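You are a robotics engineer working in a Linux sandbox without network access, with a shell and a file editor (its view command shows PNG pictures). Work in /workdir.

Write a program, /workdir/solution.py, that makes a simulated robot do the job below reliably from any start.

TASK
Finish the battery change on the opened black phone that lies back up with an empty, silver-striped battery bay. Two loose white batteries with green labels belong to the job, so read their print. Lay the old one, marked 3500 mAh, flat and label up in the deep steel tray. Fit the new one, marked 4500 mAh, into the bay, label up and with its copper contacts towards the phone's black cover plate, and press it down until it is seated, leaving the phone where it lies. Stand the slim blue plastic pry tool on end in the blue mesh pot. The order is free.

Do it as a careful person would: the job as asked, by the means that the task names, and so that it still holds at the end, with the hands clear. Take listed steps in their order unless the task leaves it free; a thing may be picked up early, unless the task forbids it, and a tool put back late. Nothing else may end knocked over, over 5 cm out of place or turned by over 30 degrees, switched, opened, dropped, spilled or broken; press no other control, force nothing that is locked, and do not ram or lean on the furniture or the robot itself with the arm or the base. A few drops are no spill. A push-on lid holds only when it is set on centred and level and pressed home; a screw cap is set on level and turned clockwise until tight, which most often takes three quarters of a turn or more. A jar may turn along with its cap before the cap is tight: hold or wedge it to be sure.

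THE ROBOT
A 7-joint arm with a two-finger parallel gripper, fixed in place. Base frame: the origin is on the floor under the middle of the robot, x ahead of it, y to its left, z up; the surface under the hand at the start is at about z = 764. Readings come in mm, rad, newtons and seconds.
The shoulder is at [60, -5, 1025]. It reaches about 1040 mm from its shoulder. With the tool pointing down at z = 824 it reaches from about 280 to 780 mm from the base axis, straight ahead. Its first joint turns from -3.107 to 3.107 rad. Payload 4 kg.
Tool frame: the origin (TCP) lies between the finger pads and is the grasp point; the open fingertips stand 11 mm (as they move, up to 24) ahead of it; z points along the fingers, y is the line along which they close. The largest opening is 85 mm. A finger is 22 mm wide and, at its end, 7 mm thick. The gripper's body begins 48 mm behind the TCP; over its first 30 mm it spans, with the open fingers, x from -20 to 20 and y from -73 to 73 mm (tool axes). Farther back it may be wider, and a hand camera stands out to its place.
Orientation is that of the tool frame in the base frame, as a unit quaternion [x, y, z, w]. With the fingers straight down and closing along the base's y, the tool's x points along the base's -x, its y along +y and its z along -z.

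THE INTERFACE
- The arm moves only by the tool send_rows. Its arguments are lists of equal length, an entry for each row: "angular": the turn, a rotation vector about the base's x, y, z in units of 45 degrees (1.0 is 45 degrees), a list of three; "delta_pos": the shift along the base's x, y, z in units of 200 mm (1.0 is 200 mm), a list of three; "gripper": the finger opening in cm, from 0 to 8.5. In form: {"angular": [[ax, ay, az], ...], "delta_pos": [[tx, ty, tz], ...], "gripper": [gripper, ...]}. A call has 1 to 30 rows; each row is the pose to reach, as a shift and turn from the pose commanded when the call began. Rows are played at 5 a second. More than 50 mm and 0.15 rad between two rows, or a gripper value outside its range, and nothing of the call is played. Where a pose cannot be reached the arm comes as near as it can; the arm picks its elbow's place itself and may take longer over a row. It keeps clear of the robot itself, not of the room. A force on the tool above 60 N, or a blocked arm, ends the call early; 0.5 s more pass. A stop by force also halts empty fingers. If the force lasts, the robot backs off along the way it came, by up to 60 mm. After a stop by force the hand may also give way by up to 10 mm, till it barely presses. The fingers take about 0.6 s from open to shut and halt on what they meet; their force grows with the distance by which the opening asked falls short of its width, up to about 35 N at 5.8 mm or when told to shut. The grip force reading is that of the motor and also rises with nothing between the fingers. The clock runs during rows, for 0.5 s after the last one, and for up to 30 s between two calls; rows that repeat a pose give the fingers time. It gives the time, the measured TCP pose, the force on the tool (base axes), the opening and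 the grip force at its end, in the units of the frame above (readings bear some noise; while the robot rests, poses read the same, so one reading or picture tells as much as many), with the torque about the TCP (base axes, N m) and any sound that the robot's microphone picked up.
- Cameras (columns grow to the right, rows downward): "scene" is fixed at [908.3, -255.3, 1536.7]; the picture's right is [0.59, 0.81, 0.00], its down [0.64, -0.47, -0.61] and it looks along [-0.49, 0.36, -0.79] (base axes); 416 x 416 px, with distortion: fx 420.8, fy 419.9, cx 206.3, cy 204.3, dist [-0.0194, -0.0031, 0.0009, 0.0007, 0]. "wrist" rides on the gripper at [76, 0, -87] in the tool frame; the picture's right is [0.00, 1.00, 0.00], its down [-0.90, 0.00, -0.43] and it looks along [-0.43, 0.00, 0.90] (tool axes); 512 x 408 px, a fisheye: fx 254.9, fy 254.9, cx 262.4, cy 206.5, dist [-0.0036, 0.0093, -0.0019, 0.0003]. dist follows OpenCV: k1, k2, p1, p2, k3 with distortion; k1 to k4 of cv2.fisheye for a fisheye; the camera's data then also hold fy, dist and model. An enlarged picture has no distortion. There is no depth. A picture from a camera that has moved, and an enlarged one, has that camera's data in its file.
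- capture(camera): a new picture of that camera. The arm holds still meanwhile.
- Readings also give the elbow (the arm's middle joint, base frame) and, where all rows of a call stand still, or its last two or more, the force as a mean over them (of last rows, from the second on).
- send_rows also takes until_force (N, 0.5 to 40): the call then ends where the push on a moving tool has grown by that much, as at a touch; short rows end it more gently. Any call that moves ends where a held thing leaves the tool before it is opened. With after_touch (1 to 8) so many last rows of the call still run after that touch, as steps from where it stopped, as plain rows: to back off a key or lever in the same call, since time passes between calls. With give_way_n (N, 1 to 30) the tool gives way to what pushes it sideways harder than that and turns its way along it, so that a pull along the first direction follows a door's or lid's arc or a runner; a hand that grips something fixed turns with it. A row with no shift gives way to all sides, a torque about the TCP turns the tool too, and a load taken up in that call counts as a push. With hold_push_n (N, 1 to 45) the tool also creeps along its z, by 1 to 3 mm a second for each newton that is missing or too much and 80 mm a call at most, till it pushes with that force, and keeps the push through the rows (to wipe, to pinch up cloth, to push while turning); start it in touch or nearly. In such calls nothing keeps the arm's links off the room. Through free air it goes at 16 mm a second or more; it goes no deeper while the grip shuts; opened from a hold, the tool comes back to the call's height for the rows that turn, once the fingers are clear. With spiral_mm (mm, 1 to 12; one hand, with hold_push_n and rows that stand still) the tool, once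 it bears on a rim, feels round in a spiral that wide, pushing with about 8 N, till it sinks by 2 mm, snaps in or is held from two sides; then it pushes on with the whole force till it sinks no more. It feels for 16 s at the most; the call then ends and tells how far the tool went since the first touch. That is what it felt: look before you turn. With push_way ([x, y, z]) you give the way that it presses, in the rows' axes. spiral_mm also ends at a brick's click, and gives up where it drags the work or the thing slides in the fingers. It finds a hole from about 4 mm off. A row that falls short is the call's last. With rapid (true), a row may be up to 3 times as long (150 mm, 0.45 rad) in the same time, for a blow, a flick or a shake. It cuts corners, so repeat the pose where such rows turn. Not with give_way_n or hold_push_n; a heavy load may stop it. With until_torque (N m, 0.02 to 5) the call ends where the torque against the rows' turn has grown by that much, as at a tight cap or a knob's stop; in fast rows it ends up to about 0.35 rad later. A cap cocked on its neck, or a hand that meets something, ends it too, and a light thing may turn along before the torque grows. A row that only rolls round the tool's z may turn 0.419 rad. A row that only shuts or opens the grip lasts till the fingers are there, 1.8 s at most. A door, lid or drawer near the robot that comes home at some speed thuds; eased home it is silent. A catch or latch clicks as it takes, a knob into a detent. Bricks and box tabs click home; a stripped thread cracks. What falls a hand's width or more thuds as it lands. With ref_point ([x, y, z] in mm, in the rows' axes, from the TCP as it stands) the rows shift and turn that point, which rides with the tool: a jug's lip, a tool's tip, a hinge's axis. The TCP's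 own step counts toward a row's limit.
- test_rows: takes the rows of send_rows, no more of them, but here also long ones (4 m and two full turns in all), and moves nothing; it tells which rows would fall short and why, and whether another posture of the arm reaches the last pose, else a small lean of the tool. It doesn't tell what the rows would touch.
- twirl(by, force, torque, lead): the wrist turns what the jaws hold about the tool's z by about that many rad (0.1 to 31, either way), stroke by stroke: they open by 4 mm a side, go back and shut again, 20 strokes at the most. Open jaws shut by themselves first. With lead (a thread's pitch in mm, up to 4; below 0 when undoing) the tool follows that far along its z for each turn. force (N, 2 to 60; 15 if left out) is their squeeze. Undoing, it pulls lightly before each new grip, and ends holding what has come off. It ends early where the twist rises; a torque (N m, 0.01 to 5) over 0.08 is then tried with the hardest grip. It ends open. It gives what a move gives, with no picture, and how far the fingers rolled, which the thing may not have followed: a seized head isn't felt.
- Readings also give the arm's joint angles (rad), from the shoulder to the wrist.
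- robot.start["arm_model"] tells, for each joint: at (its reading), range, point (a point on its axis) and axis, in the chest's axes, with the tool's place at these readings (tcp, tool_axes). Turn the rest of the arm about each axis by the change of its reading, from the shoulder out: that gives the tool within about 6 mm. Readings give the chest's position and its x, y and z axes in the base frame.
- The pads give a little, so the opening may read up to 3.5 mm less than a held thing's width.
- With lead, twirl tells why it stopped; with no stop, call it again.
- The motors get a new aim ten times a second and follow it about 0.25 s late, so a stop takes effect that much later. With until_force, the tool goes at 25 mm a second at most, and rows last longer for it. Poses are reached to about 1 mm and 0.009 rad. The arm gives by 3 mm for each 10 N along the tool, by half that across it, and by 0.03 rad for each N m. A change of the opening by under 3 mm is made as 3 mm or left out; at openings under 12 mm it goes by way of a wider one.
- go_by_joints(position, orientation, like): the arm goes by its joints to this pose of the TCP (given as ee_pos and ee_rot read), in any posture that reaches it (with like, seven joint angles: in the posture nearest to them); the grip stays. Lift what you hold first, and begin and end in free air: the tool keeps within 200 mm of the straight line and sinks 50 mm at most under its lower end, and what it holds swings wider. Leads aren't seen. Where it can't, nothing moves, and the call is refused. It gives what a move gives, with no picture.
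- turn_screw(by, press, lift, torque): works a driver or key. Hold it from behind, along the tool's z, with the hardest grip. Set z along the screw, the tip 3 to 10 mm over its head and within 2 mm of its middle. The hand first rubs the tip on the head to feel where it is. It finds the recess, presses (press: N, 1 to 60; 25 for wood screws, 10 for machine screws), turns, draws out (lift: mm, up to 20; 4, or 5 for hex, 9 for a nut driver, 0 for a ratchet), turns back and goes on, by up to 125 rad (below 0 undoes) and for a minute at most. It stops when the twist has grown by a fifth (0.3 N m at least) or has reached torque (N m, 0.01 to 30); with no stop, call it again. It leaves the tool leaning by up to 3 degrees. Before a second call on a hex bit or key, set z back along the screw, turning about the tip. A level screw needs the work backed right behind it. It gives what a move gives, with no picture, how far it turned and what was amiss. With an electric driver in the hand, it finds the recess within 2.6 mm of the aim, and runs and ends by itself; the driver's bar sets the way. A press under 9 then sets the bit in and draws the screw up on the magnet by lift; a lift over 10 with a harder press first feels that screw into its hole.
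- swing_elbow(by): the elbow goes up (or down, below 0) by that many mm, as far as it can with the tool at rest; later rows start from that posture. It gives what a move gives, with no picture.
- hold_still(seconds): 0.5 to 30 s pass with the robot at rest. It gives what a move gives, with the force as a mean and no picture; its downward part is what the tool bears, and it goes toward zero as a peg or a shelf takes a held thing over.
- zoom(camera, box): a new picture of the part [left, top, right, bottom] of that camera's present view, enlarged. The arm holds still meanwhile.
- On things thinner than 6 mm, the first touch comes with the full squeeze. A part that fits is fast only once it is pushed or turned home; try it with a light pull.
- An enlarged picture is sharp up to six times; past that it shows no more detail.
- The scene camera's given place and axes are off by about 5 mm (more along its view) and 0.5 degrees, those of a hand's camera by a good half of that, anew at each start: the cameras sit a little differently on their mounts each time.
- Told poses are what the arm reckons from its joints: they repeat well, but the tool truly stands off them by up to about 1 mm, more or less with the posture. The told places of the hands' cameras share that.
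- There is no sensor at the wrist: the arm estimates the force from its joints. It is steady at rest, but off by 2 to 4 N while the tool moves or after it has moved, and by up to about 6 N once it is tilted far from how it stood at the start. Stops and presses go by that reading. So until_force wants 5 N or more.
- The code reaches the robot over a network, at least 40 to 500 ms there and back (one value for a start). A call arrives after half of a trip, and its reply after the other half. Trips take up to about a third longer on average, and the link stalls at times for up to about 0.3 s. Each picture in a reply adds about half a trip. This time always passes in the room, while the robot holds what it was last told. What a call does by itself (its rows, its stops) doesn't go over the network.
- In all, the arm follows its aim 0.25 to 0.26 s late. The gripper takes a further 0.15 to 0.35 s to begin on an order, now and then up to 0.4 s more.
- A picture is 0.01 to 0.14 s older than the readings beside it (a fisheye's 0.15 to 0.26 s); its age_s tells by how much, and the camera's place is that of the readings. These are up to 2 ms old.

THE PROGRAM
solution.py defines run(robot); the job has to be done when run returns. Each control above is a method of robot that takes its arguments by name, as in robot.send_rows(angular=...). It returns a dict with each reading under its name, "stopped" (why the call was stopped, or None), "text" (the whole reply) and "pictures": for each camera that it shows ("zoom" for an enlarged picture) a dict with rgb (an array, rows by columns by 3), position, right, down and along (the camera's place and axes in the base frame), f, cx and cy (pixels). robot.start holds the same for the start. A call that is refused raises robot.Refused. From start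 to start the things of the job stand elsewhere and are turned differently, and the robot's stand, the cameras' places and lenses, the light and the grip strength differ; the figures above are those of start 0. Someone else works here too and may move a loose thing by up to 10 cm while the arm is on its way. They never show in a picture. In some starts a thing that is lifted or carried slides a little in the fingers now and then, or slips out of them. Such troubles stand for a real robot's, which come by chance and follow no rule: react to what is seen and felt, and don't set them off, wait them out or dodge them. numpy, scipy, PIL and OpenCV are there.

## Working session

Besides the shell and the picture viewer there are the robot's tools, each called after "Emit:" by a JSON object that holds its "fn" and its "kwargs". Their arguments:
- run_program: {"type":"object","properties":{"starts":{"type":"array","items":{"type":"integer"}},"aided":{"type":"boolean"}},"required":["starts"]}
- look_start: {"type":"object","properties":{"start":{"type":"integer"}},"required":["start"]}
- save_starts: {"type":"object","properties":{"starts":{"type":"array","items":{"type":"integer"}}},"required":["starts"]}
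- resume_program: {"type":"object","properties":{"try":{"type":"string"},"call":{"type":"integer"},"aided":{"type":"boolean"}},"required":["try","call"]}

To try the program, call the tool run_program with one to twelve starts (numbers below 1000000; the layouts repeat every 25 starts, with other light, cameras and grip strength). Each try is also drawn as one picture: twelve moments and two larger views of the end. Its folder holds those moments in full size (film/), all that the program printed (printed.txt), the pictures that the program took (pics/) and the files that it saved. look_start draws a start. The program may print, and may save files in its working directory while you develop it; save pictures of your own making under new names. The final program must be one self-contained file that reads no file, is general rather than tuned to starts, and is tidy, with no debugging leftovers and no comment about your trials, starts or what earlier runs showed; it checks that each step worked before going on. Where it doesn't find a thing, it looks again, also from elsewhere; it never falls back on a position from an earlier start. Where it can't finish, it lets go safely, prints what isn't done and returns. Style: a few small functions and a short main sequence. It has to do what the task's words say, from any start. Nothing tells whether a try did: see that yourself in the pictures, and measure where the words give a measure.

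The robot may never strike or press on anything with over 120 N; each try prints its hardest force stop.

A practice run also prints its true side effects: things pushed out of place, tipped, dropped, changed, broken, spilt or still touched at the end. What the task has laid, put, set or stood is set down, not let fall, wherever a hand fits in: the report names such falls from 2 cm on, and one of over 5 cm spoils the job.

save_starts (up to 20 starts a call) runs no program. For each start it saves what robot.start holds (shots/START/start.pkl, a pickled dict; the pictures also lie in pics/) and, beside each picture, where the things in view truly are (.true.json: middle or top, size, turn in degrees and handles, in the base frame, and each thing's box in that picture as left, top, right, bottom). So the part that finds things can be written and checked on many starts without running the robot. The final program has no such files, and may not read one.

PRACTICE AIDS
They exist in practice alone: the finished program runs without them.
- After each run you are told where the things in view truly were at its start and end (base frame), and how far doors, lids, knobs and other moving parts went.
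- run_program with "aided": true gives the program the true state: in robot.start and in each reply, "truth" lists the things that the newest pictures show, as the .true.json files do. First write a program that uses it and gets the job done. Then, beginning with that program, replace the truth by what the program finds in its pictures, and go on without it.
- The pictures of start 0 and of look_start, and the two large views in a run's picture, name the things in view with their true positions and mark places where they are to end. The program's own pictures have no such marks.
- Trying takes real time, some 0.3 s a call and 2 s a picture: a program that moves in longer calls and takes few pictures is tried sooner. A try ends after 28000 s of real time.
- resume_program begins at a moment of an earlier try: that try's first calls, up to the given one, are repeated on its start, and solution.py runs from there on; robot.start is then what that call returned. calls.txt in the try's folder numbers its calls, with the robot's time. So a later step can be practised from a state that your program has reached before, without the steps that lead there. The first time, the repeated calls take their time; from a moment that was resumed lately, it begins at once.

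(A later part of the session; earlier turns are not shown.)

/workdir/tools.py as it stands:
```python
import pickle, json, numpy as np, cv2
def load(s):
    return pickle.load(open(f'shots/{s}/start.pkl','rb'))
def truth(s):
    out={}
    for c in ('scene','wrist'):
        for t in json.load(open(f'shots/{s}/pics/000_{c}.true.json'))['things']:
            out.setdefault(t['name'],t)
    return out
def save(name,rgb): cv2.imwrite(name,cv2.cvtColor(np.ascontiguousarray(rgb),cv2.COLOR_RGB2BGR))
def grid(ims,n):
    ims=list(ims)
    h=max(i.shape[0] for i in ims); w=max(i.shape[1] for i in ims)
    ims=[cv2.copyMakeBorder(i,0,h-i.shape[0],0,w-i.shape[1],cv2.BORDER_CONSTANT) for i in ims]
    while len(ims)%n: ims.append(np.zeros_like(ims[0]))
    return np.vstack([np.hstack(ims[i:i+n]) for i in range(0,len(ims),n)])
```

View /workdir/view/scenes0.png

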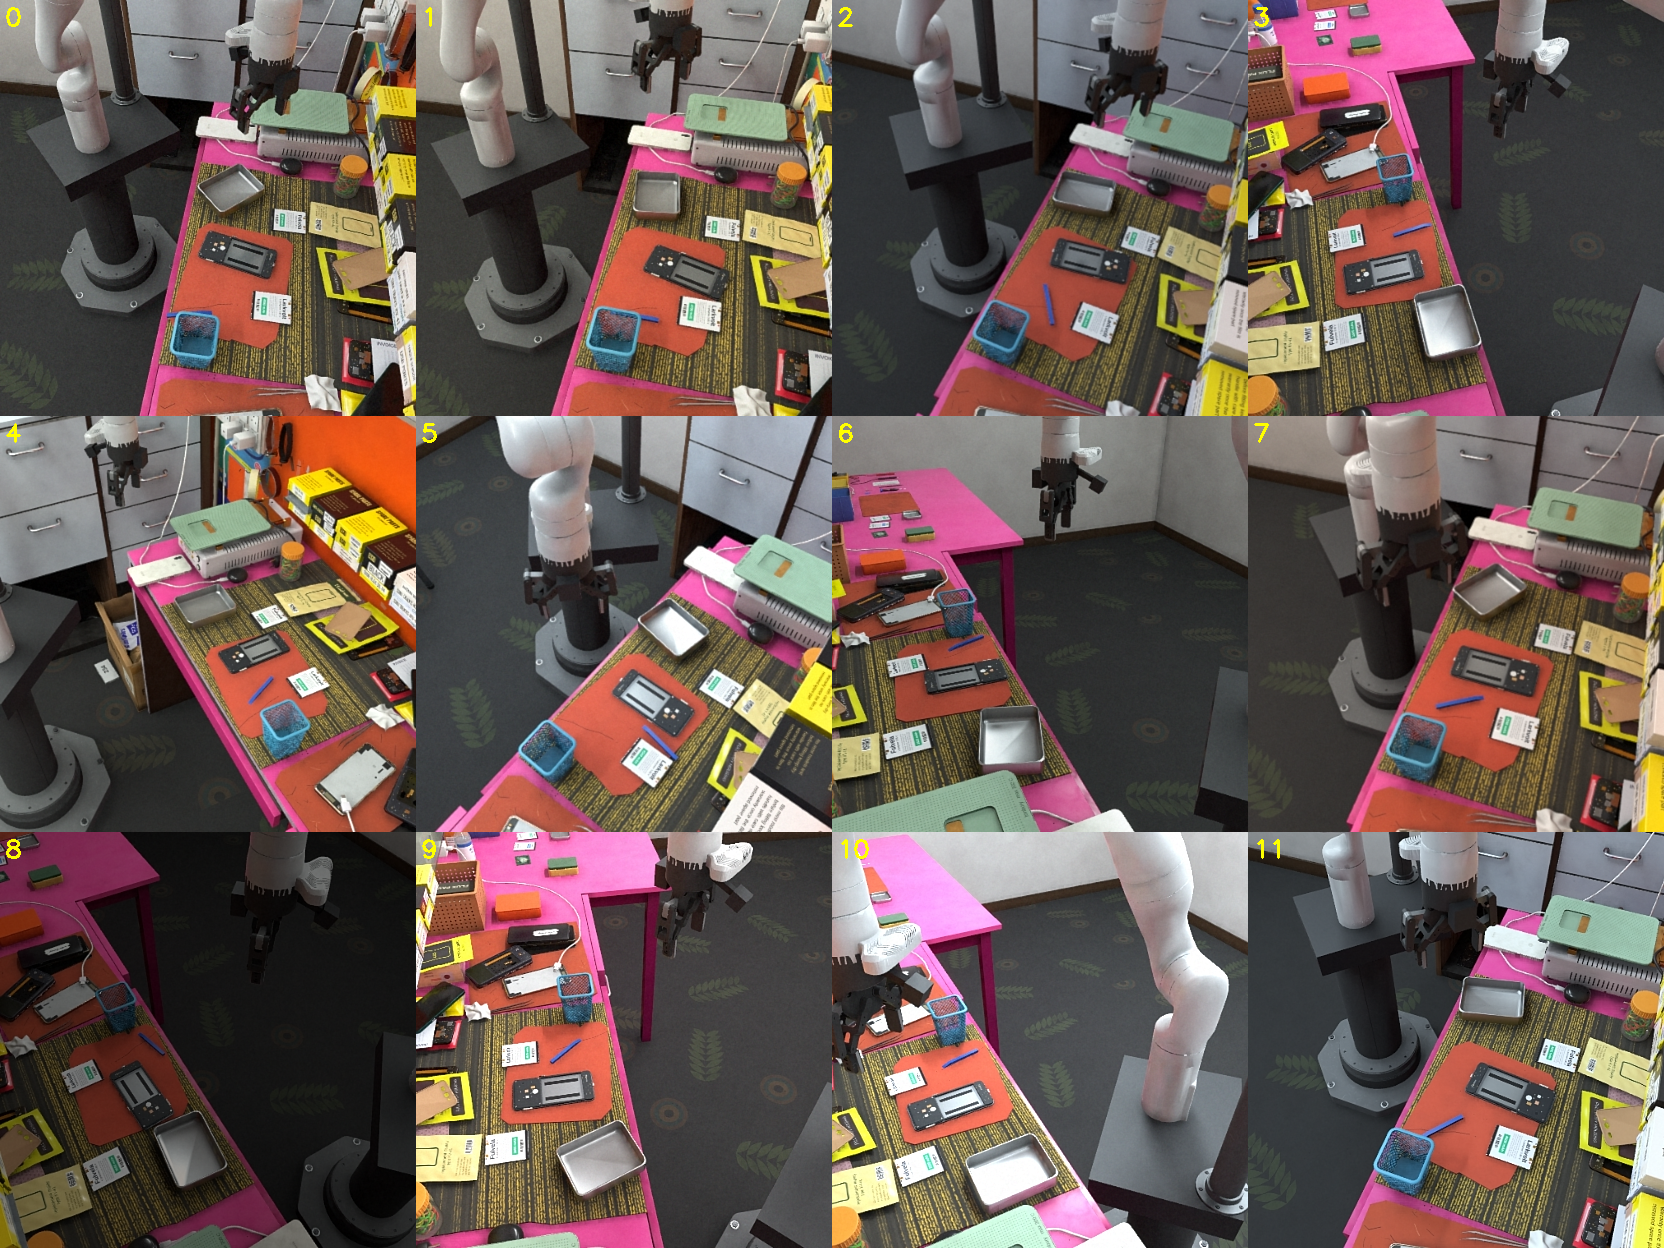

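View /workdir/view/scenes12.png

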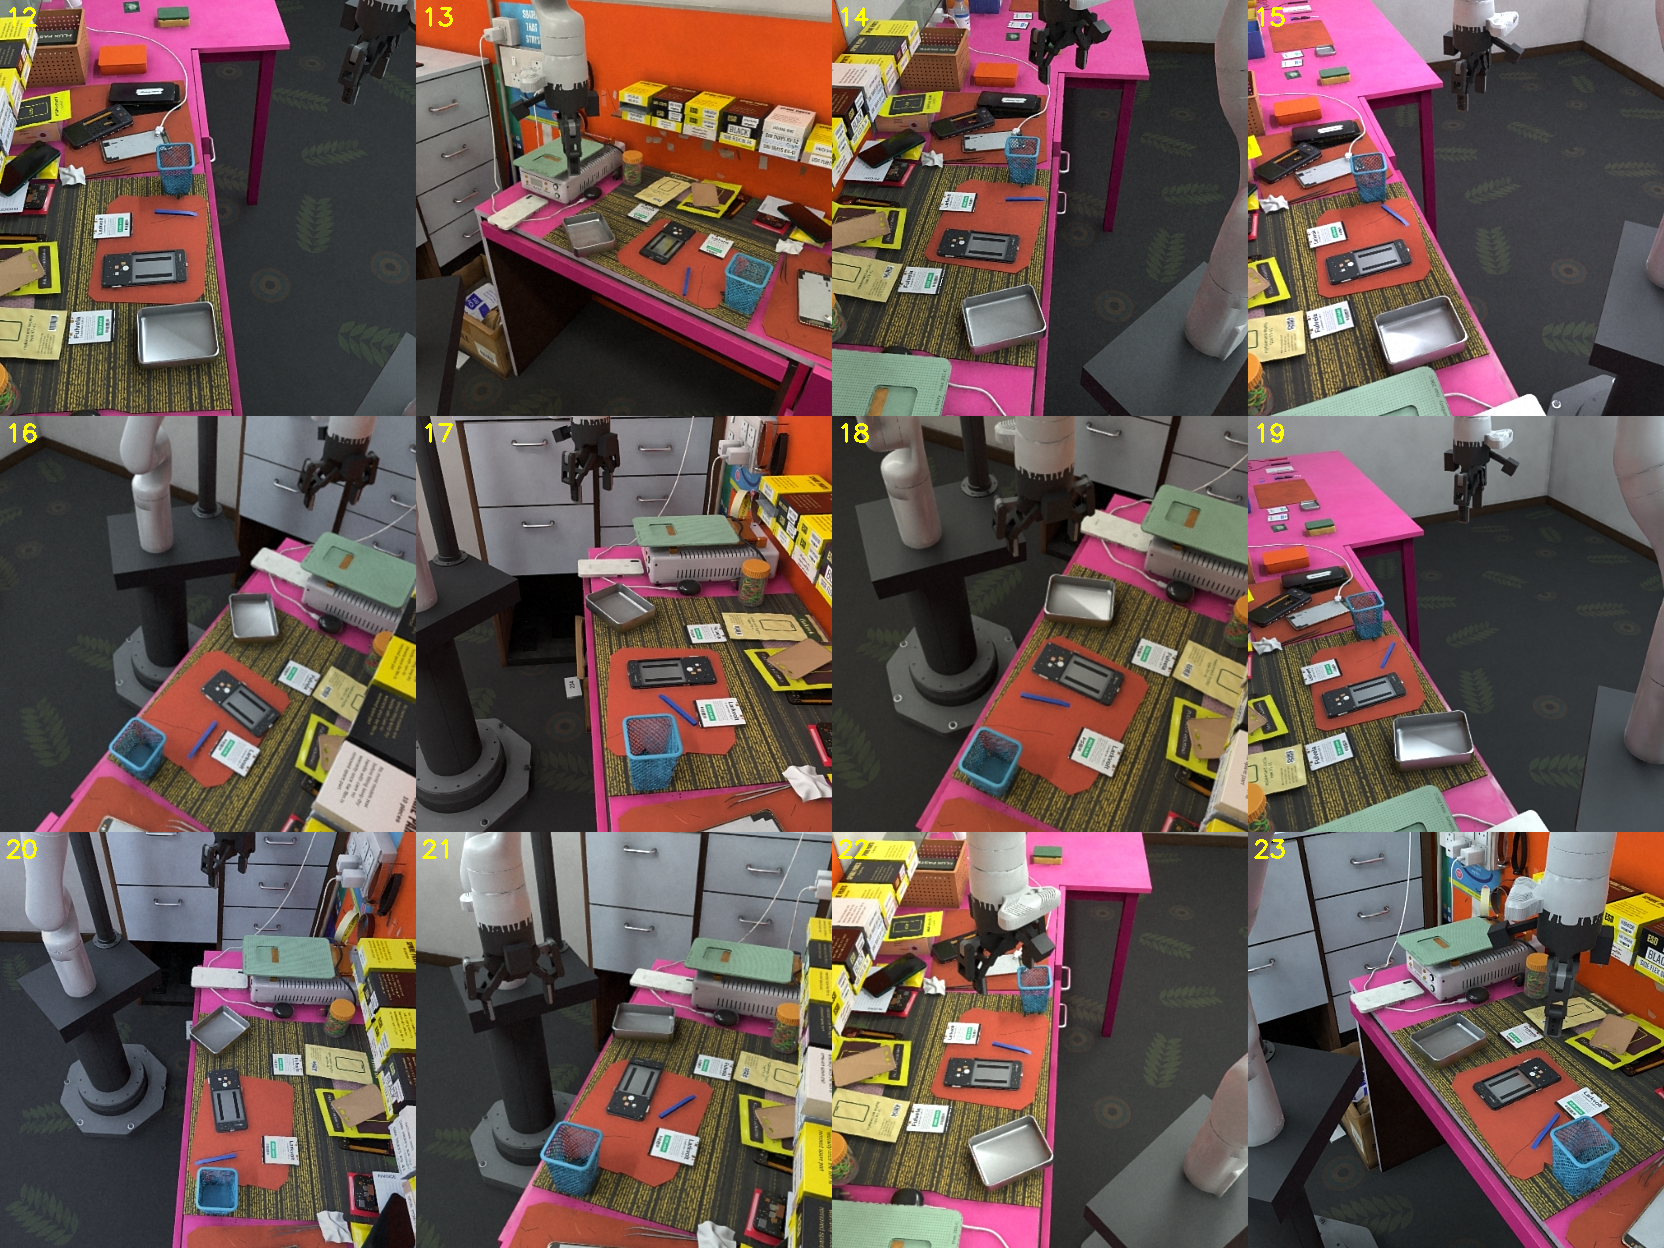

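```bash
cd /workdir; python3 -c "
from tools import *
for s in range(40):
    t=truth(s); d=load(s)
    def f(n):
        if n not in t: return '      -       '
        c=t[n].get('centre',t[n].get('top')); return '%4d %4d %4d'%(c[0],c[1],t[n]['yaw'])
    pot=f('blue tool pot') if 'blue tool pot' in t else f('mesh tool pot')
    print('%2d'%s,'old',f('old 3500 mAh battery'),'|new',f('new 4500 mAh battery'),'|ph',f('smartphone'),'|tray',f('inside of the steel wash tray'),'|pry',f('pry tool'),'|pot',pot, '|ee',[int(v) for v in d['ee_pos']], np.round(d['ee_rot'],1))
"
```

```text
 0 old  580  227  -45 |new       -        |ph  579   79  123 |tray  440  171   88 |pry  628  -81  148 |pot  693 -113  -45 |ee [474, 205, 1005] [0. 1. 0. 0.]
 1 old  580  297  -45 |new       -        |ph  626  164  120 |tray  435  234  142 |pry  652   25  -46 |pot       -        |ee [381, 277, 1027] [0. 1. 0. 0.]
 2 old  580  297  -45 |new       -        |ph  587  178  -39 |tray  424  242 -128 |pry  645   61 -103 |pot  693  -42  -45 |ee [467, 276, 1022] [-0.  1.  0.  0.]
 3 old  615  262  -45 |new  747   90  -45 |ph  629  120  -45 |tray  460  159  -46 |pry  637    0  -38 |pot  728  -77  -45 |ee [501, -157, 1014] [ 0.  1. -0.  0.]
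 4 old  651  297  -45 |new       -        |ph  648  174  136 |tray  495  269   45 |pry  692   71  -19 |pot  764  -42  -45 |ee [258, 380, 988] [-0.  1.  0.  0.]
 5 old  615  262  -45 |new  747   90  -45 |ph  629  120  -45 |tray  468  191   33 |pry  713  120  -55 |pot  728  -77  -45 |ee [543, -9, 982] [-0.  1.  0.  0.]
 6 old  615  333  -45 |new  747  160  -45 |ph  619  143  131 |tray  456  274  -62 |pry  682   39  152 |pot  728   -7  -45 |ee [530, -116, 1001] [-0.  1.  0.  0.]
 7 old  544  191  -45 |new  676   19  -45 |ph  559   50  -45 |tray  387  135  -78 |pry  589  -39  167 |pot  658 -148  -45 |ee [536, -83, 1037] [0. 1. 0. 0.]
 8 old  651  368  -45 |new       -        |ph  648  202   50 |tray  513  298  131 |pry  672   74   61 |pot  764   28  -45 |ee [446, 83, 1082] [0. 1. 0. 0.]
 9 old  580  368  -45 |new  712  196  -45 |ph  594  227  -45 |tray  424  294 -116 |pry  640  132   -5 |pot  693   29  -45 |ee [460, 3, 1054] [0. 1. 0. 0.]
10 old  438  297  -45 |new       -        |ph  452  156  -45 |tray  283  269   45 |pry  495   25  146 |pot  552  -42  -45 |ee [445, 310, 1040] [-0.  1.  0.  0.]
11 old  650  227  -45 |new  782   54  -45 |ph  687  103  -50 |tray  483  168 -122 |pry  699  -43    5 |pot  755 -124  136 |ee [541, 46, 1015] [-0.  1.  0. -0.]
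12 old  580  226  -45 |new       -        |ph  594   85  -45 |tray  454  147 -133 |pry  639  -51  -54 |pot  693 -113  -45 |ee [406, -247, 1087] [0. 1. 0. 0.]
13 old  615  333  -45 |new       -        |ph  643  202  -48 |tray  459  258  -82 |pry  640   68  154 |pot  728   -7  -45 |ee [424, 170, 1027] [-0.  1.  0.  0.]
14 old  474  333  -45 |new  605  160  -45 |ph  473  202  -48 |tray  302  272 -115 |pry  517   44  -39 |pot  587   -7  -45 |ee [504, -42, 1056] [0. 1. 0. 0.]
15 old  580  368  -45 |new  712  196  -45 |ph  594  227  -45 |tray  424  340   45 |pry  616   86 -112 |pot  702   38 -142 |ee [506, -66, 998] [-0.  1.  0.  0.]
16 old  580  227  -45 |new       -        |ph  611   91  125 |tray  414  174   -9 |pry  674    2   43 |pot  693 -113  -45 |ee [358, 328, 1036] [-0.  1.  0.  0.]
17 old  650  297  -45 |new       -        |ph  665  156  -45 |tray  469  243  -13 |pry  724   87 -102 |pot  764  -42  -45 |ee [358, 287, 998] [0. 1. 0. 0.]
18 old  544  333  -45 |new  676  160  -45 |ph  530  188  133 |tray  387  250   61 |pry  561  115  147 |pot  658   -7  -45 |ee [432, 156, 1025] [-0.  1.  0.  0.]
19 old  580  227  -45 |new       -        |ph  594   85  -45 |tray  419  155 -151 |pry  606  -44 -170 |pot  693 -113  -45 |ee [488, -250, 1041] [-0.  1. -0.  0.]
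20 old  650  227  -45 |new       -        |ph  620   55   54 |tray  474  168   93 |pry  705  -60  -31 |pot  764 -113  -45 |ee [303, 345, 1061] [0. 1. 0. 0.]
21 old  615  262  -45 |new  747   89  -45 |ph  596  100 -135 |tray  438  204 -126 |pry  674  144 -169 |pot  728  -78  -45 |ee [538, -77, 984] [0. 1. 0. 0.]
22 old  474  333  -45 |new  605  160  -45 |ph  488  191  -45 |tray  311  263   73 |pry  501  105  -58 |pot  573  -22  -38 |ee [430, 161, 1064] [-0.  1.  0.  0.]
23 old  474  333  -45 |new  605  160  -45 |ph  488  191  -45 |tray  337  265 -128 |pry  550   87  -22 |pot  603   11  132 |ee [535, 88, 1013] [0. 1. 0. 0.]
24 old  580  227  -45 |new       -        |ph  568   55  148 |tray  375  168  133 |pry  670  -13  -92 |pot  693 -113  -45 |ee [435, -236, 1087] [-0.  1.  0.  0.]
25 old  580  227  -45 |new       -        |ph  579   79  123 |tray  440  171   88 |pry  628  -81  148 |pot  693 -113  -45 |ee [437, 141, 1025] [-0.  1.  0.  0.]
26 old  580  297  -45 |new       -        |ph  626  164  120 |tray  435  234  142 |pry  652   25  -46 |pot  693  -42  -45 |ee [255, 382, 1014] [0. 1. 0. 0.]
27 old  580  297  -45 |new  712  125  -45 |ph  587  178  -39 |tray  424  242 -128 |pry  645   61 -103 |pot  693  -42  -45 |ee [451, 86, 1087] [0. 1. 0. 0.]
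28 old  615  262  -45 |new  747   90  -45 |ph  629  120  -45 |tray  460  159  -46 |pry  637    0  -38 |pot  728  -77  -45 |ee [536, 87, 1015] [-0.  1.  0.  0.]
29 old  650  297  -45 |new       -        |ph  648  174  136 |tray  495  269   45 |pry  692   72  -19 |pot  764  -42  -45 |ee [506, -197, 996] [0. 1. 0. 0.]
30 old  615  262  -45 |new  747   90  -45 |ph  629  120  -45 |tray  468  191   33 |pry  713  120  -55 |pot  728  -77  -45 |ee [488, -74, 1005] [-0.  1.  0.  0.]
31 old  615  333  -45 |new       -        |ph  619  143  131 |tray  456  274  -62 |pry  682   39  152 |pot  728   -7  -45 |ee [274, 369, 1003] [0. 1. 0. 0.]
32 old  544  191  -45 |new  676   19  -45 |ph  559   50  -45 |tray  387  135  -78 |pry  589  -39  167 |pot  658 -148  -45 |ee [419, -11, 1070] [0. 1. 0. 0.]
33 old  651  368  -45 |new       -        |ph  648  202   50 |tray  513  298  131 |pry  672   74   61 |pot  764   28  -45 |ee [384, 327, 995] [0. 1. 0. 0.]
34 old  580  368  -45 |new       -        |ph  594  227  -45 |tray  424  294 -116 |pry  640  132   -5 |pot  693   29  -45 |ee [306, 287, 1086] [-0.  1.  0.  0.]
35 old  438  297  -45 |new       -        |ph  452  156  -45 |tray  283  269   45 |pry  495   25  146 |pot  552  -42  -45 |ee [229, 405, 1023] [-0.  1.  0.  0.]
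36 old  650  227  -45 |new       -        |ph  687  103  -50 |tray  483  168 -122 |pry  699  -43    5 |pot       -        |ee [387, 226, 1081] [0. 1. 0. 0.]
37 old  580  227  -45 |new       -        |ph  594   85  -45 |tray  454  147 -133 |pry  639  -51  -54 |pot  693 -113  -45 |ee [318, 331, 1072] [-0.  1.  0.  0.]
38 old  615  333  -45 |new       -        |ph  643  202  -48 |tray  459  258  -82 |pry  640   68  154 |pot  728   -7  -45 |ee [455, -62, 1072] [0. 1. 0. 0.]
39 old  474  333  -45 |new  605  160  -45 |ph  473  202  -48 |tray  302  272 -115 |pry  517   44  -39 |pot  587   -7  -45 |ee [419, 189, 1051] [0. 1. 0. 0.]
```

```bash
cd /workdir; cat > solution.py <<'E'
import numpy as np, pickle
from scipy.spatial.transform import Rotation as Rot
DOWN=np.diag([-1.,1,-1])
def ori(yaw): return Rot.from_euler('z',yaw,degrees=True).as_matrix()@DOWN
class Arm:
    def __init__(s,robot):
        s.r=robot; s.last=robot.start; s.grip=8.5
    def move(s,p,R,grip=None,step=40,**kw):
        if grip is not None: s.grip=grip
        p0=np.array(s.last['ee_pos']); R0=Rot.from_quat(s.last['ee_rot'])
        d=np.array(p)-p0; w=(Rot.from_matrix(R)*R0.inv()).as_rotvec()
        n=int(max(np.linalg.norm(d)/step,np.linalg.norm(w)/0.13))+1
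        f=[(i+1)/n for i in range(n)]+[1]
        s.last=s.r.send_rows(angular=[(w*k/(np.pi/4)).tolist() for k in f],delta_pos=[(d*k/200).tolist() for k in f],gripper=[s.grip]*len(f),**kw)
        print('move',np.round(p,1),'->',s.last['ee_pos'],s.last['ee_rot'],s.last['stopped'],list(s.last['pictures']),s.last['t'],s.last['contact_force'],s.last['gripper_width'])
        return s.last
def run(robot):
    a=Arm(robot)
    T={t['name']:t for t in robot.start['truth']} if isinstance(robot.start['truth'],list) else robot.start['truth']
    print(T.keys())
    out={}
    r=robot.zoom(camera='scene',box=[200,0,330,130]); print(r['text']); print({k:v for k,v in r['pictures']['zoom'].items() if k!='rgb'},r['pictures']['zoom']['rgb'].shape)
    for name,yaw in (('old 3500 mAh battery',45),('smartphone',45),('new 4500 mAh battery',45),('pry tool',45),('mesh tool pot',0),('steel wash tray',45)):
        c=np.array(T[name]['centre'])
        z=930 if 'pot' in name else 900
        a.move([*a.last['ee_pos'][:2],930],Rot.from_quat(a.last['ee_rot']).as_matrix())
        a.move([c[0],c[1],930],ori(yaw))
        if 'pot' not in name and 'pry' not in name: a.move([c[0],c[1],840],ori(yaw))
        r=robot.capture(camera='wrist'); out[name]=r
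        r=robot.zoom(camera='wrist',box=[150,110,375,335]); out[name+'z']=r
        print(r['text']); print({k:v for k,v in r['pictures']['zoom'].items() if k!='rgb'},r['pictures']['zoom']['rgb'].shape)
    print(a.last['text'])
    pickle.dump(out,open('out.pkl','wb'))
E
```

```text
(no output)
```

Emit:
{"fn": "run_program", "kwargs": {"starts": [3], "aided": true}}

```text
start 3: the program ran to its end; ended at 40 s after 29 calls; force stops 0; side effects: none; picture: runs/003_start3/film.png
truly, at the start (base frame, mm): old 3500 mAh battery middle [615.0, 262.0, 766.0], turned -45.0 degrees; inside of the steel wash tray top [460.0, 159.0, 767.0], turned -46.0 degrees; smartphone middle [629.0, 120.0, 770.0], turned -45.0 degrees; pry tool middle [637.0, 0.0, 770.0], turned -38.0 degrees; blue tool pot top [728.0, -77.0, 767.0], turned -45.0 degrees; mesh tool pot middle [728.0, -77.0, 808.0], turned -45.0 degrees; small work mat top [658.0, 73.0, 767.0], turned -45.0 degrees; steel wash tray middle [460.0, 159.0, 779.0], turned -46.0 degrees; new 4500 mAh battery middle [747.0, 90.0, 769.0], turned -45.0 degrees; board shield middle [664.0, 155.0, 773.0], turned -45.0 degrees; thick usb plug middle [871.0, -170.0, 774.0], turned 25.0 degrees
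truly, at the end (base frame, mm): old 3500 mAh battery middle [615.0, 262.0, 766.0], turned -45.0 degrees; inside of the steel wash tray top [460.0, 159.0, 767.0], turned -46.0 degrees; smartphone middle [629.0, 120.0, 770.0], turned -45.0 degrees; pry tool middle [637.0, 0.0, 770.0], turned -38.0 degrees; blue tool pot top [728.0, -77.0, 767.0], turned -45.0 degrees; steel wash tray middle [460.0, 159.0, 779.0], turned -46.0 degrees; white phone charging port middle [574.0, 65.0, 771.0], slid to 0.0 (shut 0.0, open 0.0); shallow bench drawer middle [584.0, 178.0, 707.0], slid to 0.0 (shut 0.0, open 270.0); sim tray middle [649.0, 171.0, 771.0], turned 45.0 degrees; vacuum button middle [399.0, 356.0, 792.0], slid to -0.0 (shut 0.0, open 2.0); board shield middle [664.0, 155.0, 773.0], turned -45.0 degrees; small work mat top [658.0, 73.0, 767.0], turned -45.0 degrees; earbud case lid middle [499.0, 379.0, 779.0], turned to -0.0 degrees (shut 0.0, open 100.0); earbud case middle [499.0, 379.0, 767.0], turned -45.0 degrees; sixty degree key middle [372.0, 383.0, 817.0], slid to -0.0 (shut 0.0, open 2.0); ninety degree key middle [372.0, 383.0, 800.0], slid to -0.0 (shut 0.0, open 2.0)
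truly, parts that move: shallow bench drawer slides from 0 (shut) to 270 (open) mm: 0 at the start, 0 to 0 on the way, 0 at the end; bent tweezer leg turns from 0 (shut) to 5 (open) degrees: -0 at the start, -0 to -0 on the way, -0 at the end; earbud case lid turns from 0 (shut) to 100 (open) degrees: -0 at the start, -0 to -0 on the way, -0 at the end; white phone power key slides from 0 (shut) to 0 (open) mm: -0 at the start, -0 to -0 on the way, -0 at the end; white phone charging port slides from 0 (shut) to 0 (open) mm: 0 at the start, 0 to 0 on the way, 0 at the end; vacuum button slides from 0 (shut) to 2 (open) mm: -0 at the start, -0 to -0 on the way, -0 at the end; sixty degree key slides from 0 (shut) to 2 (open) mm: -0 at the start, -0 to -0 on the way, -0 at the end; ninety degree key slides from 0 (shut) to 2 (open) mm: -0 at the start, -0 to -0 on the way, -0 at the end
 0.8] 85.1
move [747.  90. 840.] -> [747.3, 90.0, 839.9] [-0.382, 0.924, 0.0, -0.001] None [] 20.7 [-0.6, 0.3, 0.3] 85.1
1.92 times; it has an f, cx and cy of its own
{'position': array([693.5,  36.2, 926.1]), 'right': array([-0.7052,  0.709 , -0.0023]), 'down': array([0.6393, 0.6373, 0.4302]), 'along': array([ 0.3065,  0.302 , -0.9027]), 'f': 490.4, 'cx': 255.6, 'cy': 214.5, 'age_s': 0.193} (512, 512, 3)
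move [747.3  90.  930. ] -> [746.7, 89.7, 929.8] [-0.382, 0.924, -0.001, 0.002] None [] 23.8 [-1.1, 0.3, 1.0] 85.1
move [637.   0. 930.] -> [637.0, 0.1, 929.7] [-0.382, 0.924, -0.001, 0.002] None [] 25.9 [0.1, -0.4, 1.4] 85.1
1.92 times; it has an f, cx and cy of its own
{'position': array([ 583.2,  -53.4, 1015.4]), 'right': array([-0.7053,  0.7089, -0.0035]), 'down': array([0.638 , 0.637 , 0.4326]), 'along': array([ 0.3089,  0.3028, -0.9016]), 'f': 490.4, 'cx': 255.6, 'cy': 214.5, 'age_s': 0.174} (512, 512, 3)
move [6.37e+02 1.00e-01 9.30e+02] -> [637.4, 0.3, 929.8] [-0.382, 0.924, -0.001, 0.002] None [] 28.5 [0.0, -0.4, 1.5] 85.1
move [728. -77. 930.] -> [728.1, -77.3, 930.7] [0.0, 1.0, 0.002, -0.002] None [] 31.2 [-0.5, 0.6, 0.6] 85.1
1.92 times; it has an f, cx and cy of its own
{'position': array([ 652.2,  -77.7, 1016.3]), 'right': array([1.e-04, 1.e+00, 4.e-03]), 'down': array([ 0.9031, -0.0018,  0.4294]), 'along': array([ 0.4294,  0.0036, -0.9031]), 'f': 490.4, 'cx': 255.6, 'cy': 214.5, 'age_s': 0.181} (512, 512, 3)
move [728.1 -77.3 930. ] -> [728.2, -77.2, 929.3] [-0.001, 1.0, 0.002, -0.002] None [] 33.9 [-0.7, 0.3, 0.7] 85.1
move [460. 159. 930.] -> [459.4, 159.1, 930.2] [-0.382, 0.924, 0.001, -0.001] None [] 36.8 [-1.5, -0.2, 0.2] 85.1
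move [460. 159. 840.] -> [460.7, 158.4, 840.0] [-0.382, 0.924, 0.0, 0.0] None [] 38.6 [-0.5, -0.5, 0.8] 85.1
1.92 times; it has an f, cx and cy of its own
{'position': array([406.7, 105. , 926.1]), 'right': array([-0.7053,  0.7089, -0.0015]), 'down': array([0.6387, 0.6363, 0.4328]), 'along': array([ 0.3078,  0.3043, -0.9015]), 'f': 490.4, 'cx': 255.6, 'cy': 214.5, 'age_s': 0.169} (512, 512, 3)
t: 38.6
ee_pos: [460.7, 158.4, 840.0]
ee_rot: [-0.382, 0.924, 0.0, 0.0]
contact_force: [-0.5, -0.5, 0.8]
torque: [0.02, -0.04, -0.15]
gripper_width: 85.1
gripper_force: 0.0
joint angles: [0.672, 0.574, 0.431, 1.869, -0.332, 0.77, -2.419]
elbow: [244.0, 138.9, 1377.2]
joints allow a turn about the tool's z of: [1.396, -6.283]
chest position: [0.2, -0.0, 1024.9]
chest axes: [[1.0, 0.0, 0.0], [0.0, 1.0, 0.0], [0.0, 0.0, 1.0]]
```

```bash
cd /workdir; ls -R runs/003_start3; head -30 runs/003_start3/printed.txt; python3 -c "
from tools import *
import glob
fs=sorted(glob.glob('runs/003_start3/pics/*.png'))
print(fs)
"
```

```text
runs/003_start3:
calls.txt
film
film.png
out.pkl
pics
printed.txt
solution.py

runs/003_start3/film:
00_0s.png
01_5s.png
02_5s.png
03_12s.png
04_19s.png
05_19s.png
06_26s.png
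07_26s.png
08_31s.png
09_37s.png
10_37s.png
11_40s.png

runs/003_start3/pics:
000_scene.json
000_scene.png
000_wrist.json
000_wrist.png
001_zoom.json
001_zoom.png
006_wrist.json
006_wrist.png
007_zoom.json
007_zoom.png
012_wrist.json
012_wrist.png
013_zoom.json
013_zoom.png
018_wrist.json
018_wrist.png
019_zoom.json
019_zoom.png
023_wrist.json
023_wrist.png
024_zoom.json
024_zoom.png
028_wrist.json
028_wrist.png
029_zoom.json
029_zoom.png
034_wrist.json
034_wrist.png
035_zoom.json
035_zoom.png
dict_keys(['old 3500 mAh battery', 'inside of the steel wash tray', 'smartphone', 'pry tool', 'blue tool pot', 'mesh tool pot', 'small work mat', 'steel wash tray', 'new 4500 mAh battery', 'board shield', 'thick usb plug'])
3.16 times; it has an f, cx and cy of its own
{'position': array([ 239.3,  492.5, 1548.5]), 'right': array([-0.8716, -0.4902,  0.    ]), 'down': array([-0.3676,  0.6535, -0.6617]), 'along': array([ 0.3244, -0.5767, -0.7498]), 'f': 1457.9, 'cx': 21.4, 'cy': 651.6, 'age_s': 0.036} (416, 416, 3)
move [ 501.2 -157.6  930. ] -> [500.8, -158.2, 929.7] [0.0, 1.0, -0.001, -0.001] None [] 2.1 [-0.3, 0.0, 0.5] 85.1
move [615. 262. 930.] -> [615.3, 262.2, 929.6] [-0.383, 0.924, 0.001, 0.0] None [] 5.5 [0.6, -0.5, 0.3] 85.1
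move [615. 262. 840.] -> [614.8, 261.7, 840.6] [-0.383, 0.924, 0.002, 0.001] None [] 7.2 [-0.3, 1.5, -0.4] 85.1
1.92 times; it has an f, cx and cy of its own
{'position': array([560.9, 207.7, 926.4]), 'right': array([-0.7066,  0.7076,  0.0019]), 'down': array([0.6376, 0.6356, 0.4353]), 'along': array([ 0.3068,  0.3089, -0.9003]), 'f': 490.4, 'cx': 255.6, 'cy': 214.5, 'age_s': 0.17} (512, 512, 3)
move [614.8 261.7 930. ] -> [615.2, 262.2, 930.2] [-0.383, 0.924, 0.001, 0.001] None [] 10.1 [-1.4, 1.0, 1.3] 85.1
move [629. 120. 930.] -> [628.8, 119.1, 929.9] [-0.383, 0.924, 0.001, 0.002] None [] 12.2 [-0.5, 0.5, 0.0] 85.1
move [629. 120. 840.] -> [628.8, 121.1, 840.0] [-0.383, 0.924, -0.001, -0.002] None [] 13.9 [0.3, 1.0, 2.4] 85.1
1.92 times; it has an f, cx and cy of its own
{'position': array([575.3,  67.2, 926.6]), 'right': array([-0.7061,  0.7081, -0.0008]), 'down': array([0.6395, 0.6382, 0.4287]), 'along': array([ 0.3041,  0.3022, -0.9035]), 'f': 490.4, 'cx': 255.6, 'cy': 214.5, 'age_s': 0.182} (512, 512, 3)
move [628.8 121.1 930. ] -> [628.9, 120.7, 930.9] [-0.383, 0.924, -0.001, -0.002] None [] 16.9 [-1.0, 0.7, 0.4] 85.1
move [747.  90. 930.] -> [746.8, 90.3, 929.4] [-0.383, 0.924, -0.001, -0.002] None [] 18.9 [0.0, 0.0, 0.8] 85.1
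move [747.  90. 840.] -> [747.3, 90.0, 839.9] [-0.382, 0.924, 0.0, -0.001] None [] 20.7 [-0.6, 0.3, 0.3] 85.1
1.92 times; it has an f, cx and cy of its own
{'position': array([693.5,  36.2, 926.1]), 'right': array([-0.7052,  0.709 , -0.0023]), 'down': array([0.6393, 0.6373, 0.4302]), 'along': array([ 0.3065,  0.302 , -0.9027]), 'f': 490.4, 'cx': 255.6, 'cy': 214.5, 'age_s': 0.193} (512, 512, 3)
move [747.3  90.  930. ] -> [746.7, 89.7, 929.8] [-0.382, 0.924, -0.001, 0.002] None [] 23.8 [-1.1, 0.3, 1.0] 85.1
move [637.   0. 930.] -> [637.0, 0.1, 929.7] [-0.382, 0.924, -0.001, 0.002] None [] 25.9 [0.1, -0.4, 1.4] 85.1
1.92 times; it has an f, cx and cy of its own
{'position': array([ 583.2,  -53.4, 1015.4]), 'right': array([-0.7053,  0.7089, -0.0035]), 'down': array([0.638 , 0.637 , 0.4326]), 'along': array([ 0.3089,  0.3028, -0.9016]), 'f': 490.4, 'cx': 255.6, 'cy': 214.5, 'age_s': 0.174} (512, 512, 3)
move [6.37e+02 1.00e-01 9.30e+02] -> [637.4, 0.3, 929.8] [-0.382, 0.924, -0.001, 0.002] None [] 28.5 [0.0, -0.4, 1.5] 85.1
move [728. -77. 930.] -> [728.1, -77.3, 930.7] [0.0, 1.0, 0.002, -0.002] None [] 31.2 [-0.5, 0.6, 0.6] 85.1
1.92 times; it has an f, cx and cy of its own
{'position': array([ 652.2,  -77.7, 1016.3]), 'right': array([1.e-04, 1.e+00, 4.e-03]), 'down': array([ 0.9031, -0.0018,  0.4294]), 'along': array([ 0.4294,  0.0036, -0.9031]), 'f': 490.4, 'cx': 255.6, 'cy': 214.5, 'age_s': 0.181} (512, 512, 3)
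move [728.1 -77.3 930. ] -> [728.2, -77.2, 929.3] [-0.001, 1.0, 0.002, -0.002] None [] 33.9 [-0.7, 0.3, 0.7] 85.1
move [460. 159. 930.] -> [459.4, 159.1, 930.2] [-0.382, 0.924, 0.001, -0.001] None [] 36.8 [-1.5, -0.2, 0.2] 85.1
move [460. 159. 840.] -> [460.7, 158.4, 840.0] [-0.382, 0.924, 0.0, 0.0] None [] 38.6 [-0.5, -0.5, 0.8] 85.1
1.92 times; it has an f, cx and cy of its own
['runs/003_start3/pics/000_scene.png', 'runs/003_start3/pics/000_wrist.png', 'runs/003_start3/pics/001_zoom.png', 'runs/003_start3/pics/006_wrist.png', 'runs/003_start3/pics/007_zoom.png', 'runs/003_start3/pics/012_wrist.png', 'runs/003_start3/pics/013_zoom.png', 'runs/003_start3/pics/018_wrist.png', 'runs/003_start3/pics/019_zoom.png', 'runs/003_start3/pics/023_wrist.png', 'runs/003_start3/pics/024_zoom.png', 'runs/003_start3/pics/028_wrist.png', 'runs/003_start3/pics/029_zoom.png', 'runs/003_start3/pics/034_wrist.png', 'runs/003_start3/pics/035_zoom.png']
```

```bash
cd /workdir; cat >> tools.py <<'E'
def rd(f): return cv2.cvtColor(cv2.imread(f),cv2.COLOR_BGR2RGB)
E
python3 -c "
from tools import *
p='runs/003_start3/pics/'
save('view/a.png',grid([rd(p+f+'.png') for f in ['007_zoom','013_zoom','019_zoom','024_zoom','029_zoom','035_zoom','001_zoom','012_wrist','028_wrist']],3))
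"
```

```text
(no output)
```

View /workdir/view/a.png

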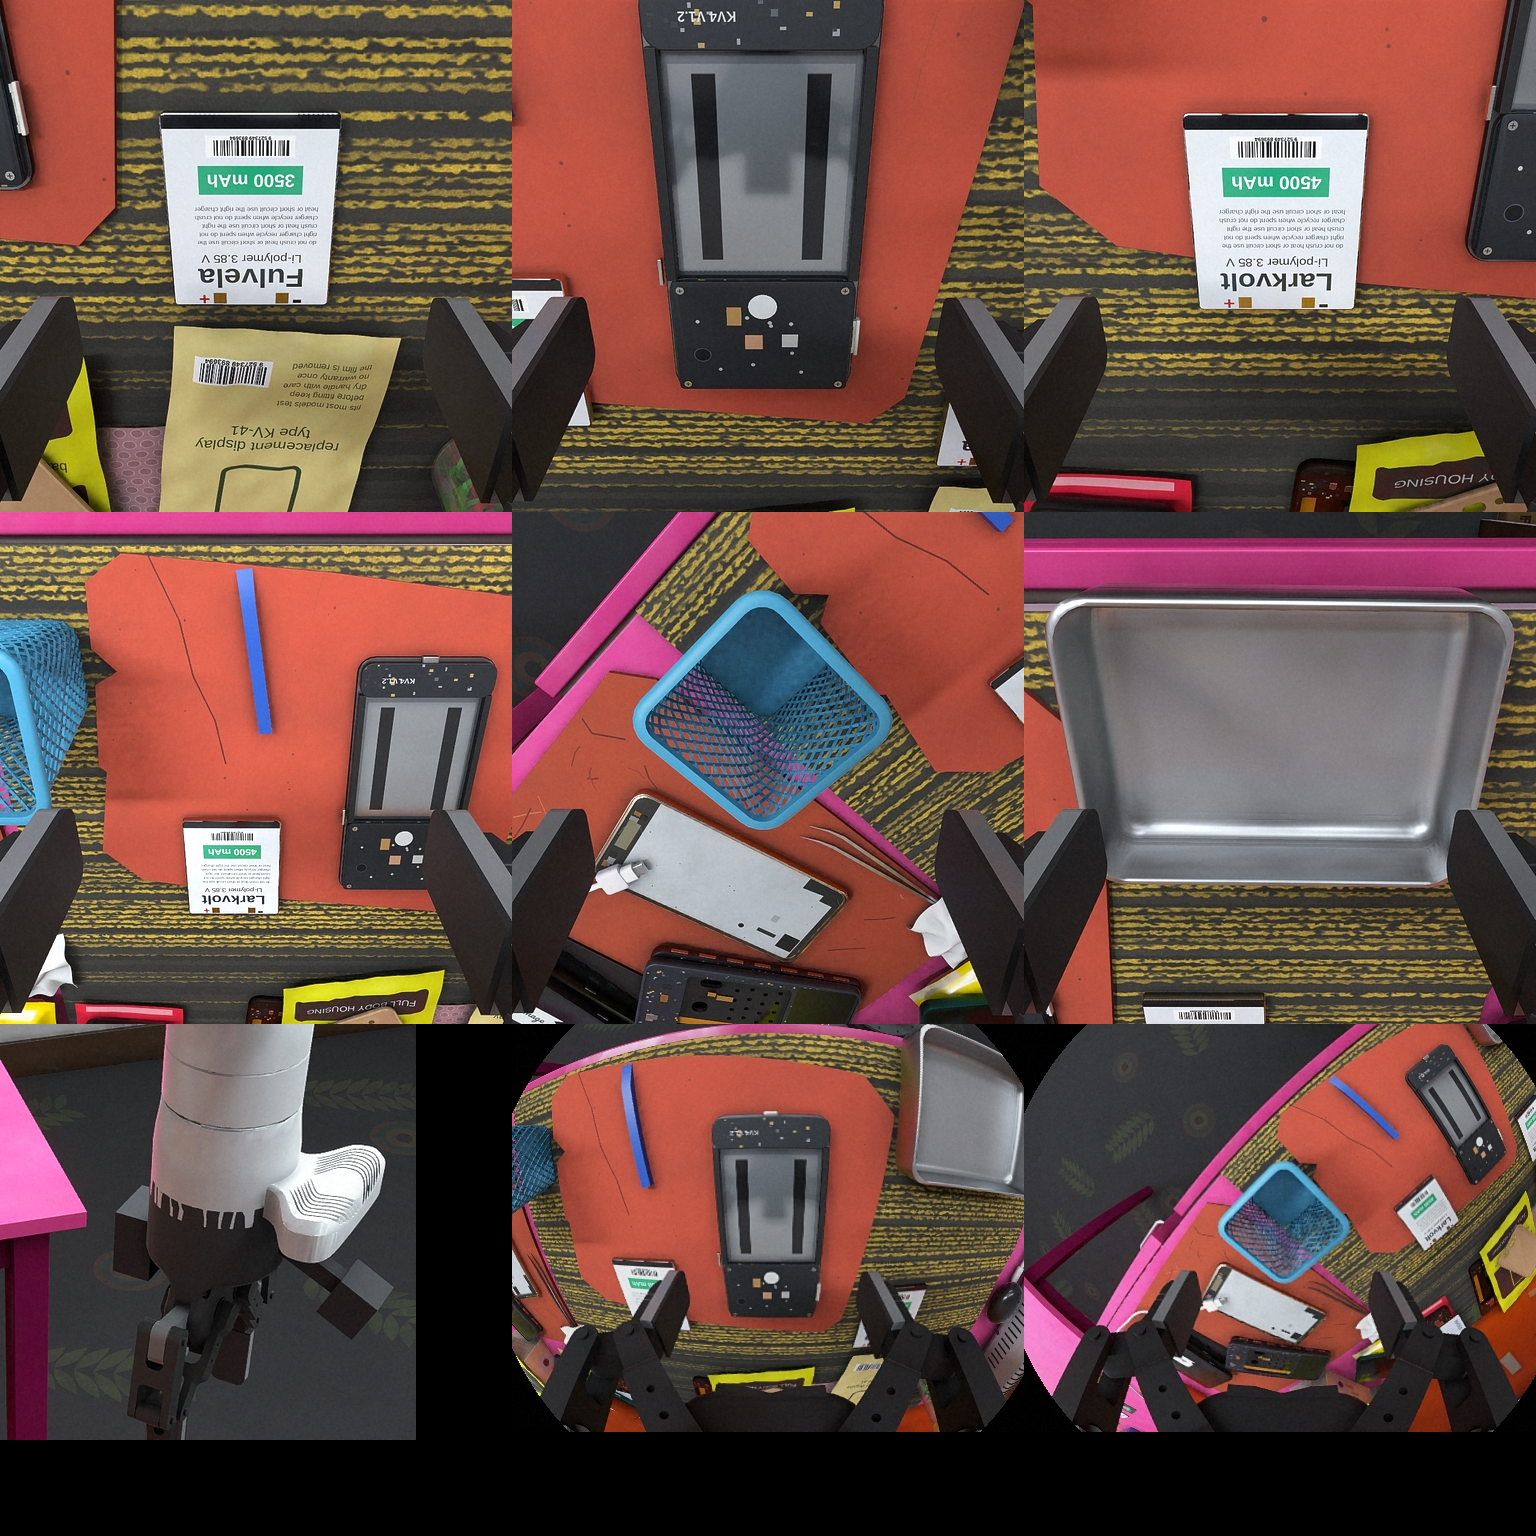

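```bash
cd /workdir; cat >> tools.py <<'E'
def project(pic,P):
    P=np.asarray(P,float); d=P-np.asarray(pic['position'])
    x,y,z=d@np.asarray(pic['right']),d@np.asarray(pic['down']),d@np.asarray(pic['along'])
    k=pic.get('dist')
    if pic.get('model')=='fisheye':
        r=np.hypot(x,y)+1e-9; th=np.arctan2(r,z); t2=th*th
        s=th*(1+t2*(k[0]+t2*(k[1]+t2*(k[2]+t2*k[3]))))/r
        u,v=x*s,y*s
    else:
        z=np.maximum(z,1e-6); u,v=x/z,y/z
        if k is not None:
            r2=u*u+v*v; g=1+r2*(k[0]+r2*(k[1]+r2*k[4]))
            u,v=u*g+2*k[2]*u*v+k[3]*(r2+2*u*u),v*g+k[2]*(r2+2*v*v)+2*k[3]*u*v
    return np.stack([u*pic['f']+pic['cx'],v*pic.get('fy',pic['f'])+pic['cy']],-1)
def ortho(pic,c,yaw,w,h,res):
    """image up = direction yaw(deg); w,h mm; res px/mm"""
    a=np.radians(yaw); up=np.array([np.cos(a),np.sin(a),0]); rt=np.array([np.sin(a),-np.cos(a),0])
    nx,ny=int(w*res),int(h*res)
    X,Y=np.meshgrid((np.arange(nx)-(nx-1)/2)/res,(np.arange(ny)-(ny-1)/2)/res)
    P=np.asarray(c,float)+X[...,None]*rt-Y[...,None]*up
    uv=project(pic,P).astype(np.float32)
    return cv2.remap(pic['rgb'],uv[...,0],uv[...,1],cv2.INTER_CUBIC)
def loadpic(f):
    d=json.load(open(f+'.json')); d['rgb']=rd(f+'.png'); return d
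def ruler(im,res,step=10):
    im=im.copy(); h,w=im.shape[:2]
    for k in range(-30,31):
        x=int(round((w-1)/2+k*step*res)); y=int(round((h-1)/2-k*step*res))
        if 0<=x<w: cv2.line(im,(x,0),(x,12),(255,255,0),1); cv2.putText(im,str(k*step),(x-8,24),0,0.35,(255,255,0),1)
        if 0<=y<h: cv2.line(im,(0,y),(12,y),(255,255,0),1); cv2.putText(im,str(k*step),(14,y+3),0,0.35,(255,255,0),1)
    return im
E
python3 -c "
from tools import *
p='runs/003_start3/pics/'
a=ruler(ortho(loadpic(p+'013_zoom'),[629,120,774],45,100,170,6),6)
b=ruler(ortho(loadpic(p+'019_zoom'),[747,90,771],45,80,85,6),6)
c=ruler(ortho(loadpic(p+'007_zoom'),[615,262,768],45,80,85,6),6)
save('view/a.png',np.hstack([a,np.vstack([b,c])]))
"
```

```text
(no output)
```

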